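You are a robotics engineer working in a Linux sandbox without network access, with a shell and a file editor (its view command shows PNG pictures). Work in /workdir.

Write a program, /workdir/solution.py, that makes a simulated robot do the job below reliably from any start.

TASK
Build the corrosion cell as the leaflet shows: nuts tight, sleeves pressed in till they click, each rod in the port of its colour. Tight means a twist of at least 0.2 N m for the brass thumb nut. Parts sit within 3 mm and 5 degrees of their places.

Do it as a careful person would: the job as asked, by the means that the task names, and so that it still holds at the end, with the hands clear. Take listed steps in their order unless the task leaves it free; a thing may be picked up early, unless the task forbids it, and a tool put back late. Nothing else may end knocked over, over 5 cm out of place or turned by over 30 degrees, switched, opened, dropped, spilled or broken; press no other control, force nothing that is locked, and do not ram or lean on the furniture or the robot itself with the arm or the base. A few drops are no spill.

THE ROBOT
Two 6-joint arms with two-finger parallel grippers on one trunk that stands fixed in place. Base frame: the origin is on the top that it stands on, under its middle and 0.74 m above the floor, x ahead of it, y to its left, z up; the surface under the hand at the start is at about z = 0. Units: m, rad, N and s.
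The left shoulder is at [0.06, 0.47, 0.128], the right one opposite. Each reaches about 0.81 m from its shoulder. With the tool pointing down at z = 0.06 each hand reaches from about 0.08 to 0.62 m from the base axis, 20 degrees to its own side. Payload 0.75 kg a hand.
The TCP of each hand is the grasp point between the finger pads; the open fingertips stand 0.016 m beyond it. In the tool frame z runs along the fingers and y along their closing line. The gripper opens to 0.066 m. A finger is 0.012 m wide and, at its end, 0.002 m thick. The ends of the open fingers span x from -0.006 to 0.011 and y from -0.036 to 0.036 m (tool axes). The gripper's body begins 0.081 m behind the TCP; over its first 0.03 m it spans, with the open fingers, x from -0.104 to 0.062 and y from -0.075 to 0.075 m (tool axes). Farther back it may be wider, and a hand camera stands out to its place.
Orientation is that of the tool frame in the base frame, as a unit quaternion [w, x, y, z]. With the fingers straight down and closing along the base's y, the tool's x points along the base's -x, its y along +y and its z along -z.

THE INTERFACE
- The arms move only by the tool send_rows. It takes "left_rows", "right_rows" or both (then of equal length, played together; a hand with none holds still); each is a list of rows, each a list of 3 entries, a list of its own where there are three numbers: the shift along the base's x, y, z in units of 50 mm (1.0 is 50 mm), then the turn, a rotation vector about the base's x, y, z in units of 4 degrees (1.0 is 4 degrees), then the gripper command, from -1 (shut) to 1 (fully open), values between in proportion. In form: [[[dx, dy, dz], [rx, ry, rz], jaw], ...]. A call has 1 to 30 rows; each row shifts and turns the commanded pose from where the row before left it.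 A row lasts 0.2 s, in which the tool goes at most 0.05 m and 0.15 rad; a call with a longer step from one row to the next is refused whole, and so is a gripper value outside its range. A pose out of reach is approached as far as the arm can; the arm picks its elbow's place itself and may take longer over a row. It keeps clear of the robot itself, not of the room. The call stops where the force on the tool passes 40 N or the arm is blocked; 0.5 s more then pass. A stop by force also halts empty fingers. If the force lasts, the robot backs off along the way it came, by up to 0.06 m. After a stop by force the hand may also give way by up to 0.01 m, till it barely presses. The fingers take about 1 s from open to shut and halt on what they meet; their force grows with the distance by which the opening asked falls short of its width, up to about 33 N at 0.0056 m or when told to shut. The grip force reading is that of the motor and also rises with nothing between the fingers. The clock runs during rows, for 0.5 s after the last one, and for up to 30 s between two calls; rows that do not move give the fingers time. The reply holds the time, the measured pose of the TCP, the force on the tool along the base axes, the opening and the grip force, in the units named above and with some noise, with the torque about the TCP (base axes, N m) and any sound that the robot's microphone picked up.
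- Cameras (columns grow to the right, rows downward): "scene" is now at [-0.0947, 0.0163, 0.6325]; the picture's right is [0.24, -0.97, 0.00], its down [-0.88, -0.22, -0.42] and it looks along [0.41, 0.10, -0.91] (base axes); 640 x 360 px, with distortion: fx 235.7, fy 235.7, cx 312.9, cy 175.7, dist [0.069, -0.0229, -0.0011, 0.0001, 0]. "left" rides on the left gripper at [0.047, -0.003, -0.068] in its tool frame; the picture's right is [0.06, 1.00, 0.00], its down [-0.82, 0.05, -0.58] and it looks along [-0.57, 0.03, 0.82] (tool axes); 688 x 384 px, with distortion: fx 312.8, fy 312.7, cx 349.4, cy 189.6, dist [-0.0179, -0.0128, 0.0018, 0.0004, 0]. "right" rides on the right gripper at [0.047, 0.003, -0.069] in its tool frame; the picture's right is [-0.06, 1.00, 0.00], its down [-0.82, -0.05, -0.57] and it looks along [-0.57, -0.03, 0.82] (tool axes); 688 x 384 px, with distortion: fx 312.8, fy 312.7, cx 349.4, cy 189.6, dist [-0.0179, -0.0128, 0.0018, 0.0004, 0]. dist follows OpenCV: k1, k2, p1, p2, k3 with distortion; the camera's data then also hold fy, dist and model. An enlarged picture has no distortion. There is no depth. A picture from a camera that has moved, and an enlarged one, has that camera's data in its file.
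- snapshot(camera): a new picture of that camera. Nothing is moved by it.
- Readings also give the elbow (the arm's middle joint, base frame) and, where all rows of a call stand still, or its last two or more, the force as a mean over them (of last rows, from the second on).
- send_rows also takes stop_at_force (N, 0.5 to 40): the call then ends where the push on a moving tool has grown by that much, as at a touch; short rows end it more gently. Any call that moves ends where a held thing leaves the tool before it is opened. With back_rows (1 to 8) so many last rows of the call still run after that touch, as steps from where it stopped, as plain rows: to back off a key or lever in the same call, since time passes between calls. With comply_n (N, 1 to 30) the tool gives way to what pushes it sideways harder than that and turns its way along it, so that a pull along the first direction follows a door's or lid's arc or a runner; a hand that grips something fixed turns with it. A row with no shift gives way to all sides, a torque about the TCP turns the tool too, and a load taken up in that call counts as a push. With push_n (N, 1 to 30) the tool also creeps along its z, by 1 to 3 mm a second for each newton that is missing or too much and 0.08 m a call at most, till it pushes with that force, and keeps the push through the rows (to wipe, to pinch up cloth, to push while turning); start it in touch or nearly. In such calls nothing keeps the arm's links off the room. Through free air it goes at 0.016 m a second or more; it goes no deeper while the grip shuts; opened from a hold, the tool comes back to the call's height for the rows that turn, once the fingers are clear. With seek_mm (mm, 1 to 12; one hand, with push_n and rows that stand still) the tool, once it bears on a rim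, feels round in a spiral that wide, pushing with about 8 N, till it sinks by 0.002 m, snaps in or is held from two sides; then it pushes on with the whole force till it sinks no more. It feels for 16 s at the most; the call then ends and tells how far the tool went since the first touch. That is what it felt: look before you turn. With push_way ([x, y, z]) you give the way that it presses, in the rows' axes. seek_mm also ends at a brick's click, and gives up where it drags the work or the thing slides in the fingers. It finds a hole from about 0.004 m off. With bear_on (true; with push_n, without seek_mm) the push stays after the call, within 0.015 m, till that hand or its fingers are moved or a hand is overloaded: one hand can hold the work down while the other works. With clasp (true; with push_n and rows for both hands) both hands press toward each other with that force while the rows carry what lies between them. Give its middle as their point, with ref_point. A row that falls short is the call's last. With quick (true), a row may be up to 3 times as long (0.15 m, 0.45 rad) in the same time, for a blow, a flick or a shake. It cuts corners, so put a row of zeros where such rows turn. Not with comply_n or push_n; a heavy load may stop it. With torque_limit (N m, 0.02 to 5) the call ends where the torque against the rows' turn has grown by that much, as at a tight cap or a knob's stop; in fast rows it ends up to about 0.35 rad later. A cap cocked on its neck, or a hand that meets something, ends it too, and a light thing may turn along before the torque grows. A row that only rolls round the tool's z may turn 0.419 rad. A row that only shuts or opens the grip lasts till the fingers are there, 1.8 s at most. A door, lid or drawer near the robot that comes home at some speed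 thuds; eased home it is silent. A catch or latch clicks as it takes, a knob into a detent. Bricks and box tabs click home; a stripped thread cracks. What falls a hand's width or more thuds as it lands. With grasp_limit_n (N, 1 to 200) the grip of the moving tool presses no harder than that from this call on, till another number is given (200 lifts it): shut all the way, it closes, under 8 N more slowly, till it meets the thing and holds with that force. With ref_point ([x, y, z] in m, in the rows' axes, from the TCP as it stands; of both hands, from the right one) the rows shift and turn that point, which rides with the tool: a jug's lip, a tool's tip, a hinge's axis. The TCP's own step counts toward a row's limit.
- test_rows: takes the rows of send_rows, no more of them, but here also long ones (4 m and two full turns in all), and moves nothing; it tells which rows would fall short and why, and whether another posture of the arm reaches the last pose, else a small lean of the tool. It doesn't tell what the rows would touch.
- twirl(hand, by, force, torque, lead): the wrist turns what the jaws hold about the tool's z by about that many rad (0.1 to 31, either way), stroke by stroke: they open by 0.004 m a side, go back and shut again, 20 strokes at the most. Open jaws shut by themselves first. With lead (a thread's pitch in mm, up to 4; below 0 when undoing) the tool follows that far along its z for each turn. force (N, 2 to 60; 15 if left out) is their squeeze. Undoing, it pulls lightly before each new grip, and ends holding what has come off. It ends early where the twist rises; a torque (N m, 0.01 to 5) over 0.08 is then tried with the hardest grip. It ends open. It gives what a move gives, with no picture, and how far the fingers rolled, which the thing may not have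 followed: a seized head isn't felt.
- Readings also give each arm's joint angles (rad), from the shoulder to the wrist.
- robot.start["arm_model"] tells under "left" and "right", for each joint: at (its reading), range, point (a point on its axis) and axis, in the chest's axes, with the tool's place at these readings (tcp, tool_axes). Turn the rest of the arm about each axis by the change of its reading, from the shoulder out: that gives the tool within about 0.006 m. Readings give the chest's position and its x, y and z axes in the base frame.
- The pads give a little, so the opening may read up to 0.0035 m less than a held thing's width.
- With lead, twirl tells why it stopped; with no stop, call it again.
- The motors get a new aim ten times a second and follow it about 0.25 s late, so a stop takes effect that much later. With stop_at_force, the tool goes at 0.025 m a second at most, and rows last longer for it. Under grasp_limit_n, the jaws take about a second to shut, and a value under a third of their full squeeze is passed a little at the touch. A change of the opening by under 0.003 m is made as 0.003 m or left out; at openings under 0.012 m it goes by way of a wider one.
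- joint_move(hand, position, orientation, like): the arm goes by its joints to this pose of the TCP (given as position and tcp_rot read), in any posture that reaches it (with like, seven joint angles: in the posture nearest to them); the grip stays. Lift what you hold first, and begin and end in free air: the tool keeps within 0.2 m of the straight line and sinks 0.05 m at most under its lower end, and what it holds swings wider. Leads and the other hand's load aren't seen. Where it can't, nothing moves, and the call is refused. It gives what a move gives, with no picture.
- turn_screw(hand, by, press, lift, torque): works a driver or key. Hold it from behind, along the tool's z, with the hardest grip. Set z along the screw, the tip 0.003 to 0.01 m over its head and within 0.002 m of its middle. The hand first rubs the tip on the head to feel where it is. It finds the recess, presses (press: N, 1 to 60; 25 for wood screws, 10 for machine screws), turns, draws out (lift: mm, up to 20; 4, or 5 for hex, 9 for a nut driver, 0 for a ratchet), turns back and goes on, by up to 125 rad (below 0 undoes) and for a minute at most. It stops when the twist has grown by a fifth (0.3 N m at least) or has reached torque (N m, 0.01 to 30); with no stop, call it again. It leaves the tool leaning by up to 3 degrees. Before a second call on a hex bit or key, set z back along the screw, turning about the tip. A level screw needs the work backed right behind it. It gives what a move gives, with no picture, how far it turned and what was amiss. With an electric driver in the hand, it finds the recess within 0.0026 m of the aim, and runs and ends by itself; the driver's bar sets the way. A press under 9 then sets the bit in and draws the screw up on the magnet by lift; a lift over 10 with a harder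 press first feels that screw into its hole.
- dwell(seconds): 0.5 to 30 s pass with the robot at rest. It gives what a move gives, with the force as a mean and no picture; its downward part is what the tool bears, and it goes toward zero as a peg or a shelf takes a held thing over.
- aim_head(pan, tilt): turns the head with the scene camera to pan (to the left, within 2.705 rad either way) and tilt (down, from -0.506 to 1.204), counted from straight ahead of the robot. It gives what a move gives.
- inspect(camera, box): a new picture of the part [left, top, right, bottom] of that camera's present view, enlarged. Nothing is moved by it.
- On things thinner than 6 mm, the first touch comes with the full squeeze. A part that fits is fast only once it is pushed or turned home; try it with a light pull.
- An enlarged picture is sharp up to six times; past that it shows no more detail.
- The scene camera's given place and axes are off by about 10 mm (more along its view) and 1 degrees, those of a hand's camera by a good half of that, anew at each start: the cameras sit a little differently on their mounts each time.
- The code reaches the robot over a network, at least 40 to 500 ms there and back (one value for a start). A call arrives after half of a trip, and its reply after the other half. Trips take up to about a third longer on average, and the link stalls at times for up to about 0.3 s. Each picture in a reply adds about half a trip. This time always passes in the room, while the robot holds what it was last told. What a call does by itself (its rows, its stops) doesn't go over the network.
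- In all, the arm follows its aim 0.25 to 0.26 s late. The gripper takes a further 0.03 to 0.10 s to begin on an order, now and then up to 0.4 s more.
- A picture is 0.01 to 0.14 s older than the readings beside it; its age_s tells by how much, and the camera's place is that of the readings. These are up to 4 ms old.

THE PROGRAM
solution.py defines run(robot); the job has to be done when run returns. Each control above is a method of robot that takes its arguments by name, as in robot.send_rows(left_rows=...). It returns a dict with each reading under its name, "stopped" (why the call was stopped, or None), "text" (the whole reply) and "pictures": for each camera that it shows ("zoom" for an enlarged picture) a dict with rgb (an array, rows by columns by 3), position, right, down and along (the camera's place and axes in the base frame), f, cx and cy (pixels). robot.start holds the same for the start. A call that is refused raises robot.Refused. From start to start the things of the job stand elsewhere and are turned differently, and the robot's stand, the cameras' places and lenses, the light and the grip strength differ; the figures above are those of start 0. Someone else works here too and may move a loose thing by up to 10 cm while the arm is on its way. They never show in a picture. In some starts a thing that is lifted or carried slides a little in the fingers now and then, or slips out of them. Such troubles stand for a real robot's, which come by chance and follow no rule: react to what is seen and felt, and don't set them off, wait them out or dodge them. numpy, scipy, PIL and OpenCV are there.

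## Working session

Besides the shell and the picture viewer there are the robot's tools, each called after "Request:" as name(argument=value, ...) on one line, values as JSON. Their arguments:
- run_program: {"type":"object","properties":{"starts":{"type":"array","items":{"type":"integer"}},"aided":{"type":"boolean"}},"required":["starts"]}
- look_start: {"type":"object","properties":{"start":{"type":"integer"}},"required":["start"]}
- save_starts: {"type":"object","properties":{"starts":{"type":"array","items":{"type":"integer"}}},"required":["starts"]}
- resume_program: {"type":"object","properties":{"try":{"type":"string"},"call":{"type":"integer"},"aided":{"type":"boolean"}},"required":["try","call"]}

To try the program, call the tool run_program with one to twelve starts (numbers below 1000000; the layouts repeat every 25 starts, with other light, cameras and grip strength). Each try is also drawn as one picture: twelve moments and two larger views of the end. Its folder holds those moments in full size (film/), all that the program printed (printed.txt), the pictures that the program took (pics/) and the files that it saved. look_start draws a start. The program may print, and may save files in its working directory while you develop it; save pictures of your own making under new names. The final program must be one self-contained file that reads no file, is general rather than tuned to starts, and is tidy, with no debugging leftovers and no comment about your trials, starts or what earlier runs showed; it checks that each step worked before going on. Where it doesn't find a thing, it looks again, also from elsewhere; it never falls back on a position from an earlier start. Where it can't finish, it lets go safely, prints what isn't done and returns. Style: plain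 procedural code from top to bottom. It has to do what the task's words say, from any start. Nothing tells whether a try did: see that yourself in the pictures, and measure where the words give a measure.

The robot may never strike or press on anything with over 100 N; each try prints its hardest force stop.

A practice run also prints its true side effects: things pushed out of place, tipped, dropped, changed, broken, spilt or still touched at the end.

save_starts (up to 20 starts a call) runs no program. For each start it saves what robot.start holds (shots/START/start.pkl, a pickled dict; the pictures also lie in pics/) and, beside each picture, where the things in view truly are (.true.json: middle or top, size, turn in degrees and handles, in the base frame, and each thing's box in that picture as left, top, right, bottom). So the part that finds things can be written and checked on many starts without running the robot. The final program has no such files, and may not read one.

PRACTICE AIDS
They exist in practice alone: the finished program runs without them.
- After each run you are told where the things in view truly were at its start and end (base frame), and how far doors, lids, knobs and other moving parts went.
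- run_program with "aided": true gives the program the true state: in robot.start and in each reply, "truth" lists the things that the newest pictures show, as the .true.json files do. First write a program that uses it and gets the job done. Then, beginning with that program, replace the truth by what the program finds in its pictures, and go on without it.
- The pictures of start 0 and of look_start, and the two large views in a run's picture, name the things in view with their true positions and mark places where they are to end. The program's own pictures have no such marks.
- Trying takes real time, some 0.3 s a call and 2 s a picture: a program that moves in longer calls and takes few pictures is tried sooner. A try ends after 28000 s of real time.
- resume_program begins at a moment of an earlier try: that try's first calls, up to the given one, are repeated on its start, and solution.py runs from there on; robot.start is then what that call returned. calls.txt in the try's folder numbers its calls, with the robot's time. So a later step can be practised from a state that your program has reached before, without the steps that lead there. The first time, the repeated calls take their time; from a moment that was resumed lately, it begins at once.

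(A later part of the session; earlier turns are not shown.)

```bash
cd /workdir && cat src/c_vision.py src/f_find.py
```

```text
# ---------------------------------------------------------------- pictures

def given_pose(picture):
    u, _, v = np.linalg.svd(np.c_[picture["right"], picture["down"], picture["along"]])
    return pose(picture["position"], u @ v)


def make_view(picture, camera):
    """A picture with its lens and the pose of its camera."""
    return {"rgb": cv2.GaussianBlur(picture["rgb"].astype(np.float32), (0, 0), 0.7), "camera": camera,
            "f": np.array([picture["f"], picture.get("fy", picture["f"])]),
            "centre": np.array([picture["cx"], picture["cy"]]),
            "dist": np.array(picture.get("dist", np.zeros(5)), float),
            "size": np.array(picture["rgb"].shape[1::-1]), "hidden": None}


def mosaic(tiles, camera, f=950.0):
    """One view made of enlarged pictures that were taken from the same place."""
    corners = np.array([(np.array(c) - (t["cx"], t["cy"])) / t["f"] * f for t in tiles
                        for c in ((0, 0), t["rgb"].shape[1::-1])])
    centre, size = -corners.min(0), np.ptp(corners, axis=0).astype(int)
    total = np.zeros((size[1], size[0], 4), np.float32)
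    for t in tiles:
        s = f / t["f"]
        M = np.array([[s, 0, centre[0] - s * t["cx"]], [0, s, centre[1] - s * t["cy"]]])
        layers = np.dstack([t["rgb"], np.ones(t["rgb"].shape[:2])]).astype(np.float32)
        tile = cv2.warpAffine(layers, M, tuple(size.tolist()))
        both = (tile[..., 3] > 0.99) & (total[..., 3] > 0.99)
        if both.any():
            tile[..., :3] *= (total[both][:, :3] / total[both][:, 3:]).mean(0) / tile[both][:, :3].mean(0)
        total += tile
    picture = {"rgb": total[..., :3] / np.maximum(total[..., 3:], 1e-3), "f": f, "cx": centre[0], "cy": centre[1]}
    return dict(make_view(picture, camera), hidden=(total[..., 3] < 0.5).astype(np.uint8))


def project(view, points):
    """Pixels of points; those far outside the lens's field land far outside the picture."""
    X = (np.asarray(points, float) - view["camera"][:3, 3]) @ view["camera"][:3, :3]
    n = X[..., :2] / np.maximum(X[..., 2:], 0.003)
    x, y, k = n[..., 0], n[..., 1], view["dist"]
    r2 = np.minimum(x * x + y * y, 3.0)
    s = 1 + r2 * (k[0] + r2 * (k[1] + r2 * k[4]))
    xy = np.clip(x * y, -3, 3)
    bent = np.stack([x * s + 2 * k[2] * xy + k[3] * (r2 + 2 * np.minimum(x * x, 3)),
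                     y * s + 2 * k[3] * xy + k[2] * (r2 + 2 * np.minimum(y * y, 3))], -1)
    return np.where(X[..., 2:] > 0.003, view["centre"] + view["f"] * bent, -1e4)


def on_plane(view, pixels, z):
    """Where the rays through these pixels meet the level plane at height z."""
    K = np.array([[view["f"][0], 0, view["centre"][0]], [0, view["f"][1], view["centre"][1]], [0, 0, 1]])
    n = cv2.undistortPoints(np.array(pixels, float).reshape(-1, 1, 2), K, view["dist"]).reshape(-1, 2)
    rays = np.c_[n, np.ones(len(n))] @ view["camera"][:3, :3].T
    eye = view["camera"][:3, 3]
    return eye + rays * ((z - eye[2]) / np.minimum(rays[:, 2], -1e-3))[:, None]


def sample(image, pixels):
    m = np.clip(pixels, -50, 5000).astype(np.float32)
    shape = m.shape[:-1]
    m = m.reshape(-1, shape[-1], 2)
    out = cv2.remap(image, m, None, cv2.INTER_LINEAR, borderMode=cv2.BORDER_REPLICATE)
    return out.reshape(shape + image.shape[2:])


def in_sight(view, pixels, margin=3):
    ok = ((pixels > margin) & (pixels < view["size"] - 1 - margin)).all(-1)
    if view["hidden"] is not None:
        i = np.clip(pixels, 0, view["size"] - 1).astype(int)
        ok &= view["hidden"][i[..., 1], i[..., 0]] == 0
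    return ok


# ---------------------------------------------------------------- fitting edge models
# A model has rims (x, y, z, radius), flanks (x, y, z0, z1, radius) of upright
# cylinders, and solids (x, y, z0, z1, radius) that hide what lies behind them.

def blocked(solids, points, eye):
    """Which points are hidden from the eye by one of these upright cylinders."""
    out = np.zeros(len(points), bool)
    d = eye - points
    dz = np.where(abs(d[:, 2]) < 1e-9, 1e-9, d[:, 2])
    flat = np.maximum((d[:, :2] ** 2).sum(1), 1e-12)
    for x, y, z0, z1, radius in solids:
        a, b = (z0 + 0.3 * MM - points[:, 2]) / dz, (z1 - 0.3 * MM - points[:, 2]) / dz
        first, last = np.maximum(np.minimum(a, b), 0), np.minimum(np.maximum(a, b), 1)
        to = np.array([x, y]) - points[:, :2]
        t = np.clip((to * d[:, :2]).sum(1) / flat, first, np.maximum(first, last))
        out |= (first < last) & (np.linalg.norm(to - t[:, None] * d[:, :2], axis=1) < radius - 0.15 * MM)
    return out


def outline(model, T, view, others=(), spacing=3.0):
    """Visible edge points of a model at pose T: points, tangents (both in its frame) and edge numbers."""
    eye = apply(inverse(T), view["camera"][:3, 3])
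    step = spacing * length(eye - (0, 0, model["middle"])) / view["f"][0]
    points, tangents, numbers = [], [], []
    for x, y, z, radius in model["rims"]:
        a = np.linspace(0, 2 * math.pi, int(np.clip(2 * math.pi * radius / step, 16, 160)), endpoint=False)
        points.append(np.c_[x + radius * np.cos(a), y + radius * np.sin(a), np.full(len(a), z)])
        tangents.append(np.c_[-np.sin(a), np.cos(a), 0 * a])
        numbers.append(np.full(len(a), len(numbers)))
    for x, y, z0, z1, radius in model["flanks"]:
        toward = math.atan2(eye[1] - y, eye[0] - x)
        spread = math.acos(min(1.0, radius / max(math.hypot(eye[0] - x, eye[1] - y), 1e-6)))
        z = np.linspace(z0, z1, int(np.clip((z1 - z0) / step, 4, 30)) if spread > 0.3 else 0)
        both = [np.c_[np.tile(np.add((x, y), polar(radius, toward + s * spread)), (len(z), 1)), z] for s in (1, -1)]
        points.append(np.vstack(both))
        tangents.append(np.repeat([UP, -UP], len(z), axis=0))
        numbers.append(np.full(2 * len(z), len(numbers)))
    points, tangents, numbers = np.vstack(points), np.vstack(tangents), np.concatenate(numbers)
    ok = ~blocked(model["solids"], points, eye) & in_sight(view, project(view, apply(T, points)))
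    for solids, S in others:
        wider = [(x, y, z0 - MM, z1 + MM, r + MM) for x, y, z0, z1, r in solids]
        ok &= ~blocked(wider, apply(inverse(S) @ T, points), apply(inverse(S), view["camera"][:3, 3]))
    return points[ok], tangents[ok], numbers[ok]


def edge_normals(view, T, points, tangents):
    pixels = project(view, apply(T, points))
    along = project(view, apply(T, points + 1e-4 * tangents)) - pixels
    normals = np.c_[along[:, 1], -along[:, 0]]
    return pixels, normals / np.maximum(np.linalg.norm(normals, axis=1), 1e-9)[:, None]


def find_edges(view, pixels, normals, reach):
    """Offset and contrast of the clearest edge near each pixel, along its normal."""
    t = np.arange(-reach - 1, reach + 1.01, 0.5)
    profile = sample(view["rgb"], pixels[:, None] + normals[:, None] * t[:, None])
    level = profile.mean((1, 2))[:, None]
    slope = np.linalg.norm(profile[:, 3:] - profile[:, :-3], axis=2) / np.sqrt(level / 100 + 0.15)
    t = t[:-3] + 0.75
    peak = np.zeros_like(slope)
    peak[:, 1:-1] = slope[:, 1:-1] * (slope[:, 1:-1] >= slope[:, 2:]) * (slope[:, 1:-1] > slope[:, :-2])
    i = np.clip((np.sqrt(peak) / (1 + (t / reach) ** 2)).argmax(1), 1, len(t) - 2)
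    k = np.arange(len(pixels))
    a, b, c = slope[k, i - 1], slope[k, i], slope[k, i + 1]
    return t[i] + 0.25 * np.clip((a - c) / np.minimum(a - 2 * b + c, -1e-6), -1, 1), peak[k, i]


def fit_edges(views, edges_of, guess, doubt, reach, faint=6.0):
    """Moves a pose from the guess till the edges lie on the pictures' edges.

    doubt is the guess's spread along and about its own axes, reach the widest
    search in metres. Returns the pose, the share of edge points that were met
    and the pose's covariance.
    """
    doubt = np.maximum(np.array(doubt, float), 1e-7)
    T, share, weight = guess, 0.0, np.diag(1 / doubt ** 2)
    for part in (1.0, 1.0, 0.6, 0.35, 0.2, 0.1, 0.0, 0.0):
        rows, offsets, trust, scales = [], [], [], []
        for view in views:
            points, tangents = edges_of(T, view)[:2]
            if len(points) < 6:
                continue
            distance = length(apply(T, points.mean(0)) - view["camera"][:3, 3])
            window = max(2.0, part * reach * view["f"][0] / distance)
            pixels, normals = edge_normals(view, T, points, tangents)
            offset, contrast = find_edges(view, pixels, normals, window)
            rows.append(np.stack([((project(view, apply(nudged(T, 1e-5 * e), points)) - pixels) * normals).sum(1)
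                                  for e in np.eye(6)], 1) / 1e-5)
            offsets.append(offset)
            trust.append(np.clip(contrast / faint - 0.5, 0, 1))
            scales.append(np.full(len(points), window / 3))
        if not rows:
            return guess, 0.0, np.diag(doubt ** 2)
        J, offset, trust, scale = np.vstack(rows), *map(np.concatenate, (offsets, trust, scales))
        back, x = difference(T, guess), np.zeros(6)
        for widen in (3, 2, 1, 1, 1):
            w = trust / (1 + ((offset - J @ x) / (scale * widen)) ** 2) ** 2 / (3 * scale) ** 2
            weight = J.T @ (J * w[:, None]) + np.diag(1 / doubt ** 2)
            x = np.linalg.solve(weight, J.T @ (w * offset) + back / doubt ** 2)
        T = nudged(T, x)
        share = float(((abs(offset - J @ x) < 1.0) & (trust > 0.3)).mean()) * min(1.0, len(offset) / 30)
    return T, share, np.linalg.inv(weight)


def fit_model(views, model, guess, doubt, reach, others=()):
    return fit_edges(views, lambda T, view: outline(model, T, view, others), guess, doubt, reach, model["faint"])


def edge_scores(view, model, T, shifts, blur, others=()):
    """How well the model's edges meet the picture's when it is shifted by each of these."""
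    points, tangents, _ = outline(model, T, view, others)
    if len(points) < 12:
        return np.zeros(len(shifts))
    some = np.linspace(0, len(points) - 1, min(len(points), 110)).astype(int)
    normals = edge_normals(view, T, points[some], tangents[some])[1]
    pixels = project(view, apply(T, points[some]) + shifts[:, None])
    soft = cv2.GaussianBlur(view["rgb"], (0, 0), blur)
    soft = np.sqrt(soft + 15) * 20
    du, dv = (sample(cv2.Sobel(soft, cv2.CV_32F, *d) / 8 * blur * 2.5, pixels) for d in ((1, 0), (0, 1)))
    across = np.linalg.norm(du * normals[:, :1] + dv * normals[:, 1:], axis=2)
    along = np.linalg.norm(du * normals[:, 1:] - dv * normals[:, :1], axis=2)
    seen = in_sight(view, pixels)
    return (np.tanh((across - along) / (2 * model["faint"])) * seen).sum(1) / np.maximum(seen.sum(1), 0.7 * len(some))


def search_model(view, model, guess, radius, doubt, others=(), turns=(0.0,), count=4):
    """Fits of a model at the best matching places within a radius of the guess, the best first."""
    distance = length(apply(guess, (0, 0, model["middle"])) - view["camera"][:3, 3])
    step = max(radius / 45, 0.8 * MM, 1.5 * distance / view["f"][0])
    ticks = np.arange(-int(radius / step), int(radius / step) + 1) * step
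    shifts = np.array([(x, y, 0) for x in ticks for y in ticks if math.hypot(x, y) <= radius])
    blur, starts = max(1.0, 0.6 * step * view["f"][0] / distance), []
    for turn in turns:
        T = guess @ upright(0, 0, 0, turn)
        scores = edge_scores(view, model, T, shifts, blur, others)
        for _ in range(count):
            i = scores.argmax()
            starts.append((scores[i], shifted(T, shifts[i])))
            scores[np.linalg.norm(shifts - shifts[i], axis=1) < 3 * step] = -1
    starts.sort(key=lambda start: -start[0])
    fits = [fit_model([view], model, T, doubt, 2 * step + doubt[2] / 2, others) for _, T in starts[:count]]
    return sorted(fits, key=lambda fit: -fit[1])


# ---------------------------------------------------------------- finding the parts in a view

BENCH = (-0.04, 0.68, -0.62, 0.64)      # the part of the bench within the arms' reach: least and most x and y
CELL = 2 * MM                           # the pixel of a map of the bench
SURE = {"jar": 0.45, "nut": 0.5}       # the share of a model's edges that has to be met, where it is not 0.7

# Hue and its spread in degrees, least and most saturation, least and most value.
COLOURS = {
    "bench": (139, 9, 0.14, 0.3, 0.5, 1.3), "glass": (140, 22, 0.09, 0.42, 0.45, 1.3),
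    "steel": (185, 29, 0.06, 0.3, 0.4, 1.15), "white": (0, 180, 0, 0.135, 0.95, 9), "black": (0, 180, 0, 0.14, 0, 0.62),
    "brass": (48, 22, 0.13, 1, 0.25, 9), "orange": (15, 8, 0.45, 1, 0.5, 9), "red": (3, 9, 0.5, 1, 0.35, 9),
    "yellow": (50, 9, 0.6, 1, 0.5, 9), "green": (131, 14, 0.45, 1, 0.3, 9), "blue": (216, 14, 0.4, 1, 0.3, 9),
    "purple": (268, 20, 0.28, 1, 0.3, 9)}

# How a part looks from above: the colours that it may show, and in mm at which height and between which radii.
SPOTS = {"stand": (["steel"], 14, 0, 77), "gasket": (["orange"], 8, 43, 57), "lid": (["white"], 10, 48, 78),
         "nut": (["brass", "white"], 10, 5, 13), "sleeve": (["black"], 14, 0, 10)}


def painted(view, colour):
    """Which pixels have a colour, with the light set such that the green bench looks as usual."""
    if "hsv" not in view:
        few = view["rgb"][::4, ::4].reshape(-1, 3)
        green = few[(few[:, 1] > 1.08 * few[:, 0]) & (few[:, 1] > few[:, 2]) & (few[:, 1] > 45)]
        bench = np.median(green, axis=0) if len(green) > 200 else np.array([150.0, 185.0, 160.0])
        view["hsv"] = cv2.cvtColor((view["rgb"] / bench * (0.81, 1.0, 0.87)).astype(np.float32), cv2.COLOR_RGB2HSV)
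    hue, spread, s0, s1, v0, v1 = COLOURS[colour]
    h, s, v = cv2.split(view["hsv"])
    return ((abs((h - hue + 180) % 360 - 180) <= spread) & (s >= s0) & (s <= s1) & (v >= v0) & (v <= v1)).astype(np.float32)


def bench_map(view, layer, z):
    """A layer of the picture laid out on the level plane at height z; zero where that is out of sight."""
    x, y = np.meshgrid(np.arange(*BENCH[:2], CELL), np.arange(*BENCH[2:], CELL))
    pixels = project(view, np.dstack([x, y, np.full(x.shape, z)]))
    return sample(layer, pixels) * in_sight(view, pixels)


def map_place(score):
    row, column = np.unravel_index(score.argmax(), score.shape)
    return np.array([BENCH[0] + column * CELL, BENCH[2] + row * CELL])


def kernel_axes(reach, yaw=0.0):
    ticks = np.arange(-int(reach / CELL), int(reach / CELL) + 1) * CELL
    x, y = np.meshgrid(ticks, ticks)
    return x * math.cos(yaw) + y * math.sin(yaw), y * math.cos(yaw) - x * math.sin(yaw)


def mean_under(layer, kernel):
    kernel = kernel.astype(np.float32) / np.count_nonzero(kernel)
    return cv2.filter2D(layer, -1, kernel, borderType=cv2.BORDER_CONSTANT)


def colour_score(view, kind, foot):
    """A map of how well a part's colour fills its shape and not the ring round it."""
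    colours, z, hole, radius = SPOTS[kind]
    r = np.hypot(*kernel_axes((1.3 * radius + 10) * MM)) / MM
    body, ring = (r >= hole) & (r <= radius), (r > 1.15 * radius + 4) & (r <= 1.3 * radius + 10)
    seen = bench_map(view, np.ones(view["size"][::-1], np.float32), foot + z * MM)
    layers = [bench_map(view, painted(view, colour), foot + z * MM) for colour in colours]
    return np.max([mean_under(layer, body) / np.maximum(mean_under(seen, body), 0.6)
                   - mean_under(layer, ring) / np.maximum(mean_under(seen, ring), 0.3) for layer in layers], axis=0)


def glass_score(view):
    """A map of how clearly the bench darkens inside the two rims of a jar."""
    x, y = kernel_axes(0.056)
    rim = (abs(np.hypot(x, y) - 0.05) < 0.0025) / 0.05
    shade, score = np.log(cv2.GaussianBlur(view["rgb"][..., 0], (0, 0), 1) + 10), 0
    for z in (0.001, 0.081):
        level = cv2.GaussianBlur(bench_map(view, shade, z), (0, 0), 0.8)
        dx, dy = (cv2.Sobel(level, cv2.CV_32F, *d) / 8 for d in ((1, 0), (0, 1)))
        weight = cv2.erode(bench_map(view, painted(view, "glass"), z), np.ones((5, 5))) / np.hypot(np.hypot(dx, dy), 0.012)
        score = score + (mean_under(dx * weight, x * rim) + mean_under(dy * weight, y * rim)) / 2
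    return score


def spots(view, kind, count, foot):
    """The places where a part of this kind may stand, the clearest first."""
    score, places = glass_score(view) if kind == "jar" else colour_score(view, kind, foot), []
    while len(places) < count and score.max() > 0.2:
        places.append(map_place(score))
        row, column = np.unravel_index(score.argmax(), score.shape)
        cv2.circle(score, (int(column), int(row)), int(1.3 * MODELS[kind]["radius"] / CELL), 0, -1)
    return places


def likely_turns(view, kind, T):
    """How a keyed part may be turned: the lid by the colours of its ports, the stand by its studs."""
    turns = np.arange(120) * 3 * DEG
    poses = [T @ upright(0, 0, 0, turn) for turn in turns]
    if kind == "lid":
        ring = np.array([polar(11, a) + (0,) for a in np.arange(8) * math.pi / 4])
        scores = sum(sample(painted(view, colour), project(view, [apply(P, (port + ring) * MM) for P in poses])).sum(1)
                     for colour, port in PORTS[1:])
        return [turns[np.convolve(np.tile(scores, 3), np.hanning(7), "same")[120:240].argmax()]]
    studs = dict(MODELS[kind], rims=MODELS[kind]["rims"][2:])
    scores = np.array([edge_scores(view, studs, P, np.zeros((1, 3)), 1.5)[0] for P in poses])
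    best = turns[scores.argmax()]
    return [best + a * DEG for a in (0, 110, 125, -110, -125)]


def fit_part(view, kind, guess, radius, lean, others=()):
    """Fits a standing part within a radius of a guess, however it is turned. Returns pose, share and covariance."""
    model, keyed = MODELS[kind], kind in KEYED
    doubt = [0.004, 0.004, 0.3 * lean, lean, lean, 0.05 if keyed else 0]
    plain = dict(model, rims=model["rims"][:2], flanks=[]) if keyed else model
    fit = search_model(view, plain, guess, radius, doubt, others)[0]
    if not keyed:
        return fit
    fits = [fit_model([view], model, fit[0] @ upright(0, 0, 0, turn), doubt, 0.004, others)
            for turn in likely_turns(view, kind, fit[0])]
    return max(fits, key=lambda fit: fit[1])


def find_parts(view, kind, count, things, foot=0.0):
    """Poses of up to so many parts of one kind that stand where nothing is known to be."""
    model, found = MODELS[kind], []
    taken = [(t["pose"], MODELS[t["kind"]]["radius"]) for t in things if t["kind"] in MODELS and t["pose"] is not None]
    for place in spots(view, kind, count + (14 if model["radius"] < 0.02 else 3), foot):
        guess = upright(*place, foot)
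        T, share, _ = fit_part(view, kind, guess, 0.006 + 0.25 * model["radius"], 0.025, screens(things, {"pose": guess}))
        note('  spot',kind,place*1e3,fmt(T),'%.2f'%share)
        middle = on_plane(view, project(view, apply(T, (0, 0, model["middle"]))), foot + model["middle"])[0]
        T = upright(*middle[:2], foot, yaw_of(T))
        if share > SURE.get(kind, 0.7) and all(apart(T, P) > 0.75 * (model["radius"] + radius) for P, radius in taken):
            found.append(T)
            taken.append((T, model["radius"]))
        if len(found) == count:
            break
    return found


def best_placing(score_of, yaws, least):
    scores = [(score.max(), map_place(score), yaw) for yaw in yaws for score in [score_of(yaw)]]
    best, place, yaw = max(scores, key=lambda entry: entry[0])
    note('  placing',place*1e3,yaw/DEG,'%.2f'%best)
    return upright(*place, 0, yaw) if best > least else None


def find_leaflet(view):
    """The middle of the leaflet's lower edge; its x points behind the leaflet."""
    paper, bench = (bench_map(view, painted(view, colour), 0.0) for colour in ("white", "bench"))

    def score_of(yaw):
        x, y = kernel_axes(0.26, yaw)
        sheet = (x > 0) & (x < 0.03) & (abs(y) < 0.215)
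        return mean_under(paper - bench, sheet) - mean_under(paper, (abs(x) < 0.03) & (abs(y) < 0.255) & ~sheet)

    return best_placing(score_of, np.arange(-15, 16) * 2 * DEG, 0.15)


def cap_map(view, colour):
    """Where a rod with a cap of this colour seems to stand in the rack."""
    layer = bench_map(view, painted(view, colour), HANDLING[rod_kind(colour)]["height"] + 0.005)
    return mean_under(layer, np.hypot(*kernel_axes(0.01)) < 0.009)


def find_rack(view):
    """The rack's pose, from its dark body and the row of caps above it."""
    caps = np.max([cap_map(view, colour) for colour in {colour for colour, _ in PORTS}], axis=0)
    dark = bench_map(view, painted(view, "black"), 0.04)

    def score_of(yaw):
        x, y = kernel_axes(0.17, yaw)
        slots = np.min([np.hypot(x, y - slot) for slot in RACK_SLOTS], axis=0) < 0.004
        body, ends = (abs(x) < 0.02) & (abs(y) < 0.138), (abs(x) < 0.02) & (abs(abs(y) - 0.155) < 0.01)
        return mean_under(caps, slots) + mean_under(dark, body) - 0.5 * mean_under(dark, ends)

    return best_placing(score_of, np.arange(-45, 45) * 2 * DEG, 0.7)


def find_rods(view, rack, rods):
    """Gives those of the rods whose colour shows above a slot of the rack their pose."""
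    places = apply(rack, [(0, slot, 0.042 - RACK_DEPTH) for slot in RACK_SLOTS])
    cells = ((places[:, :2] - (BENCH[0], BENCH[2])) / CELL)[None]
    match = np.array([sample(cv2.dilate(cap_map(view, rod["colour"]), np.ones((9, 9))), cells)[0] for rod in rods])
    note('  rods',match.max(1))
    for i, j in zip(*linear_sum_assignment(-match)):
        if match[i, j] > 0.3:
            rods[i]["pose"] = pose(places[j])


def tube_points(tubes):
    return [[np.add((x, y), polar(radius + MM, a)).tolist() + [z] for a in np.arange(16) * math.pi / 8 for z in (z0, z1)]
            for x, y, z0, z1, radius, _ in tubes]


def hiding(view, things):
    """The view with the robot's feet and these things blanked out, but for what shows through the jar."""
    shapes = tube_points(ROBOT_FEET)
    for thing in things:
        T, kind = thing["pose"], thing["kind"]
        if T is None or kind == "jar":
            continue
        if kind == "leaflet":
            shapes.append(apply(T, [(x, y, z) for x, z in ((0, 0), (0.17, 0.27)) for y in (-0.22, 0.22)]))
        elif kind == "rack":
            shapes.append(apply(T, lattice(-0.021, 0.021, -0.14, 0.14, 0, 0.043, 1)))
        else:
            shapes += [apply(T, points) for points in tube_points(MODELS[kind]["tubes"])]
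    hidden = np.zeros(view["size"][::-1], np.uint8) if view["hidden"] is None else view["hidden"].copy()
    for points in shapes:
        pixels = project(view, points)
        pixels = np.clip(pixels[pixels[:, 0] > -1e4], -4000, 6000)
        if len(pixels) > 2:
            cv2.fillConvexPoly(hidden, cv2.convexHull(pixels.astype(np.int32)), 1)
    return dict(view, hidden=hidden)


def take_stock(things, view):
    """Looks in a view for the things that have no pose, the large ones first."""
    leaflet, rack, mark = the(things, "leaflet"), the(things, "rack"), cell_mark(things)
    if leaflet["pose"] is None:
        leaflet["pose"] = find_leaflet(view)
    for kind in ("lid", "cell", "gasket", "rod", "jar", "nut", "sleeve"):
        lost = [thing for thing in ([mark] if kind == "cell" else loose(things, kind)) if thing["pose"] is None]
        if lost and kind == "rod":
            before_leaflet = hiding(view, [thing for thing in things if thing["kind"] in ("stand", "lid")])
            rack["pose"] = find_rack(before_leaflet) if rack["pose"] is None else rack["pose"]
            if rack["pose"] is not None:
                find_rods(before_leaflet, rack["pose"], loose(things, "rod"))
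        elif lost:
            foot = mark["seat"][2, 3] if kind == "cell" else 0.0
            for thing, T in zip(lost, find_parts(hiding(view, things), lost[0]["kind"], len(lost), things, foot)):
                set_pose(things, thing, T)
```

```bash
cd /workdir && cat my/t15.py my/t16.py my/dev.py
```

```text
exec(open('/workdir/my/dev.py').read())
import json,time
def note(*a): pass
class RB: pass
def layout(s):
    tr={}
    for f in glob.glob('/workdir/shots/%d/pics/*.true.json'%s):
        t=json.load(open(f)); t=t if isinstance(t,list) else t['things']
        for x in t: tr[(x['name'],round(x['centre'][0],2),round(x['centre'][1],2))]=x
    rb=RB(); rb.start=pickle.load(open('/workdir/shots/%d/start.pkl'%s,'rb')); job=new_job(rb); th=job['things']
    for t in th: t['doubt']=0
    for x in tr.values():
        w=x['name'].split(); name=w[0]+' rod' if w[-1] not in MODELS or w[-1]=='rod' else w[-1]
        c=[t for t in th if t['name']==name and t['pose'] is None]
        if c: c[0]['pose']=upright(*x['centre'][:2],x['foot_top_z'][0],(x['yaw']+90)*DEG)
    rods=np.array([t['pose'][:2,3] for t in th if 'colour' in t and t['pose'] is not None]); d=rods[rods[:,1].argmax()]-rods[rods[:,1].argmin()]
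    the(th,'rack')['pose']=upright(*rods.mean(0),0,math.atan2(-d[0],d[1])); the(th,'leaflet')['pose']=upright(max(0.44,the(th,'stand')['pose'][0,3]+0.11),0.02)
    return job
for s in [int(a) for a in sys.argv[1:]] or range(20):
    job=layout(s); th=job['things']; out=[]; t0=time.time(); st=the(th,'stand')
    if st['pose'] is None: print(s,'no stand'); continue
    steps=[('jar',[(0,0,JAR_SEAT)]),('gasket',[(0,0,GASKET_SEAT)]),('lid',[(0,0,LID_SEAT)]),('nut',[(x,y,NUT_SEAT) for x,y in STUDS]),('sleeve',[(x,y,LID_SEAT+z-SPIGOT) for _,(x,y,z) in PORTS[::-1]])]+[(c+' rod',[(x,y,ROD_SEAT) for k,(x,y,_) in PORTS if k==c]) for c in dict(PORTS)]
    for name,places in steps:
        seats=[pose(np.array(p)*MM) for p in places]; o=[]
        for i in range(len(seats)):
            parts=[t for t in th if t['name']==name and t['seat'] is None]; known=[t for t in parts if t['pose'] is not None]
            if known:
                part=pair_off(job,known,seats[i:i+len(known)]); c,arm,how=plan_grasp(job['arms'],part,st['pose']@seats[i])
                o.append('XXX' if arm is None else '%s%.0f%s'%(arm['side'][0].upper(),how[1]/DEG,'(%.1f)'%c if c>3 else ''))
            else: part=parts[0]
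            part['seat']=seats[i]; part['pose']=st['pose']@seats[i]
        if name=='nut':
            for n in [t for t in th if t['kind']=='nut']:
                try: a,h,p=upright_hand(job,n,0.04,on_nut,[0.]); o.append('t%s%.1f/%.2f'%(a['side'][0],p/DEG,joints_for(a,on_nut(n,h,p))[2]))
                except Trouble: o.append('tXXX')
        out.append(name[0]+':'+','.join(o))
    print(s,'%.0fs'%(time.time()-t0),*out,flush=True)
src=open('/workdir/my/t15.py').read(); exec(src[:src.index('for s in [int')])
s=int(sys.argv[1]); job=layout(s); th=job['things']; st=the(th,'stand'); R=job['arms'][0]
def seat(name,places):
    for p,t in zip(places,[t for t in th if t['name']==name]): t['seat']=pose(np.array(p)*MM); t['pose']=st['pose']@t['seat']
seat('jar',[(0,0,9)]); seat('gasket',[(0,0,83)]); seat('lid',[(0,0,94)]); seat('nut',[(x,y,104) for x,y in STUDS]); seat('sleeve',[(x,y,85+z) for _,(x,y,z) in PORTS])
for c in dict(PORTS): seat(c+' rod',[(x,y,31) for k,(x,y,_) in PORTS if k==c])
rod=[t for t in th if t['name']=='purple rod'][0]; around=obstacles(th,[rod]); b=bearing('right',rod['pose'][:3,3]); print('reach',reach_of(R,rod['pose']),'bearing',b/DEG)
for pitch in (5,10,15,20,25,30,45):
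    o=[]
    for h in np.arange(-6,7)*10:
        T=grasp_pose('rod',rod['pose'],b+h*DEG,pitch*DEG); q=joints_for(R,T); q2=joints_for(R,raised(T,0.101))
        o.append('  --  ' if q is None else '%5.1f%s'%(1e3*clearance('right',q,T,hand_points(0.025),around),' ' if q2 is not None else '!'))
    print('%2d'%pitch,*o)
import sys,pickle,glob,os
for f in sorted(glob.glob('/workdir/src/[a-z]_*.py')): exec(compile(open(f).read(),f,'exec'))
np.set_printoptions(precision=2,suppress=True,linewidth=200)
def draw(view,items,sc=1,gamma=1.0):
    im=(255*(np.clip(view['rgb'][:,:,::-1],0,255)/255)**gamma).astype(np.uint8); im=cv2.resize(im,None,fx=sc,fy=sc,interpolation=cv2.INTER_CUBIC)
    for k,it in enumerate(items):
        P=apply(it[1],outline(it[0],it[1],view,it[2] if len(it)>2 else (),spacing=6)[0]) if isinstance(it,tuple) else it
        for u in project(view,P):
            if abs(u).max()<3000: cv2.circle(im,tuple(int(v) for v in ((u+0.5)*sc-0.5)*8),6,[(255,0,255),(0,255,255),(255,255,0)][k%3],-1,cv2.LINE_AA,3)
    return im
def sheet(I,cols,name='/workdir/my/a.png',size=None):
    size=size or I[0].shape[1::-1]; I=[cv2.resize(i,size,interpolation=cv2.INTER_AREA) for i in I]
    while len(I)%cols: I.append(np.zeros_like(I[0]))
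    cv2.imwrite(name,np.vstack([np.hstack(I[i:i+cols]) for i in range(0,len(I),cols)]))

def fmt(T): return '(%.1f %.1f %.1f | tilt %.2f %.2f yaw %.2f)'%(*(T[:3,3]*1000),T[0,2]/DEG,T[1,2]/DEG,yaw_of(T)/DEG)
def load_view(f,camera=None):
    d=pickle.load(open(f,'rb')); pic=dict(d['pic'],rgb=cv2.imdecode(d['jpg'],cv2.IMREAD_COLOR))
    v=make_view(pic,d['camera'] if camera is None else camera); v.update({k:x for k,x in d.items() if k not in('jpg','hidden','camera','pic')}); v['raw']=pic
    v['hidden']=None if d['hidden'] is None else cv2.imdecode(d['hidden'],0)
    return v
```

```bash
cd /workdir && for s in 7 13; do python3 my/t16.py $s; done
```

```text
reach 0.5592038984127345 bearing 57.190899335160395
 5   5.0!   4.4!   5.5!   4.2!   1.5!  -2.6!  -4.3!  -4.8!  -3.7!  -3.6!  -3.0!  -3.3!  -4.8!
10   2.8!   2.7!   4.8!   1.6!  -0.6!  -4.8!  -5.7!  -5.4!  -4.5!  -3.2!  -2.5!  -3.7!  -3.5!
15   0.7!   1.2!   1.9   -0.8   -2.5   -6.7   -7.3   -5.4   -4.5   -3.5   -2.3   -3.6!  -2.0!
20  -1.1!   0.5   -0.9   -1.9   -4.2   -8.3   -7.1   -6.6   -4.0   -3.4   -2.1   -3.0   -0.3!
25  -3.1   -0.8   -3.0   -3.6   -5.6   -8.6   -7.5   -6.4   -4.8   -2.3   -2.5   -3.1    0.4 
30  -4.1   -2.1   -3.4   -6.1   -6.6   -7.4   -7.9   -5.7   -4.9   -2.2   -2.4   -2.7   -0.6 
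45  -3.6   -2.9   -3.3   -8.4   -6.5   -8.6   -7.9   -5.1   -4.4   -2.1   -2.1   -3.5   -0.5 
reach 0.5592038984127345 bearing 57.190899335160395
 5   5.0!   4.4!   5.5!   4.2!   1.5!  -2.6!  -4.3!  -4.8!  -3.7!  -3.6!  -3.0!  -3.3!  -4.8!
10   2.8!   2.7!   4.8!   1.6!  -0.6!  -4.8!  -5.7!  -5.4!  -4.5!  -3.2!  -2.5!  -3.7!  -3.5!
15   0.7!   1.2!   1.9   -0.8   -2.5   -6.7   -7.3   -5.4   -4.5   -3.5   -2.3   -3.6!  -2.0!
20  -1.1!   0.5   -0.9   -1.9   -4.2   -8.3   -7.1   -6.6   -4.0   -3.4   -2.1   -3.0   -0.3!
25  -3.1   -0.8   -3.0   -3.6   -5.6   -8.6   -7.5   -6.4   -4.8   -2.3   -2.5   -3.1    0.4 
30  -4.1   -2.1   -3.4   -6.1   -6.6   -7.4   -7.9   -5.7   -4.9   -2.2   -2.4   -2.7   -0.6 
45  -3.6   -2.9   -3.3   -8.4   -6.5   -8.6   -7.9   -5.1   -4.4   -2.1   -2.1   -3.5   -0.5 
```

Request:
run_program(starts=[1], aided=true)

```text
start 1: the program ran to its end; ended at 1378 s after 651 calls; force stops 0; side effects: none; picture: runs/028_start1/film.png
truly, at the start (base frame, m): cell stand middle [0.174, -0.001, 0.06], turned -103.0 degrees; glass jar middle [0.088, 0.167, 0.041], turned -83.0 degrees; orange rim gasket middle [0.25, 0.191, 0.006], turned -68.0 degrees; white cell lid middle [0.233, 0.389, 0.014], turned 152.0 degrees; green specimen rod middle [0.293, -0.315, 0.077], turned -86.0 degrees; purple gas tube middle [0.299, -0.407, 0.068], turned -86.0 degrees; red graphite rod middle [0.285, -0.177, 0.068], turned -86.0 degrees; red graphite rod middle [0.296, -0.361, 0.068], turned -86.0 degrees; blue reference electrode middle [0.29, -0.269, 0.068], turned -86.0 degrees; yellow temperature probe middle [0.287, -0.223, 0.068], turned -86.0 degrees; brass thumb nut middle [0.062, -0.158, 0.008], turned -109.0 degrees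; brass thumb nut middle [0.225, -0.471, 0.008], turned -143.0 degrees; brass thumb nut middle [0.128, -0.179, 0.008], turned 120.0 degrees; black port sleeve middle [0.109, -0.322, 0.012], turned 56.0 degrees; black port sleeve middle [0.316, -0.041, 0.012], turned -126.0 degrees; black port sleeve middle [0.152, -0.13, 0.012], turned -1.0 degrees
truly, at the end (base frame, m): cell stand middle [0.178, -0.008, 0.06], turned -108.0 degrees; glass jar middle [0.178, -0.008, 0.05], turned -57.0 degrees; orange rim gasket middle [0.179, -0.009, 0.088], turned -146.0 degrees; white cell lid middle [0.178, -0.008, 0.108], turned -108.0 degrees; green specimen rod middle [0.293, -0.315, 0.077], turned -86.0 degrees; purple gas tube middle [0.299, -0.407, 0.068], turned -86.0 degrees; red graphite rod middle [0.285, -0.177, 0.068], turned -86.0 degrees; red graphite rod middle [0.296, -0.361, 0.068], turned -86.0 degrees; blue reference electrode middle [0.29, -0.269, 0.068], turned -86.0 degrees; yellow temperature probe middle [0.287, -0.223, 0.068], turned -86.0 degrees; brass thumb nut middle [0.159, 0.054, 0.111], turned -129.0 degrees; brass thumb nut middle [0.126, -0.047, 0.111], turned 145.0 degrees; brass thumb nut middle [0.24, -0.028, 0.111], turned -52.0 degrees; black port sleeve middle [0.109, -0.322, 0.012], turned 56.0 degrees; black port sleeve middle [0.316, -0.041, 0.012], turned -126.0 degrees; black port sleeve middle [0.152, -0.13, 0.012], turned -1.0 degrees
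the hand was stopped while turning a nut; trying again
the right hand does not get to its place; trying again
the right hand does not get to its place; trying again
the right hand does not get to its place; trying again
the right hand does not get to its place; trying again
the right hand does not get to its place; trying again
the right hand does not get to its place; trying again
the right hand does not get to its place; giving up
Stopped: a step failed 7 times
Not done: sleeve not in place, sleeve not in place, sleeve not in place, sleeve not in place, sleeve not in place, green rod not in place, red rod not in place, red rod not in place, yellow rod not in place, blue rod not in place, purple rod not in place
calls 651 clock 1378 real 1705
```

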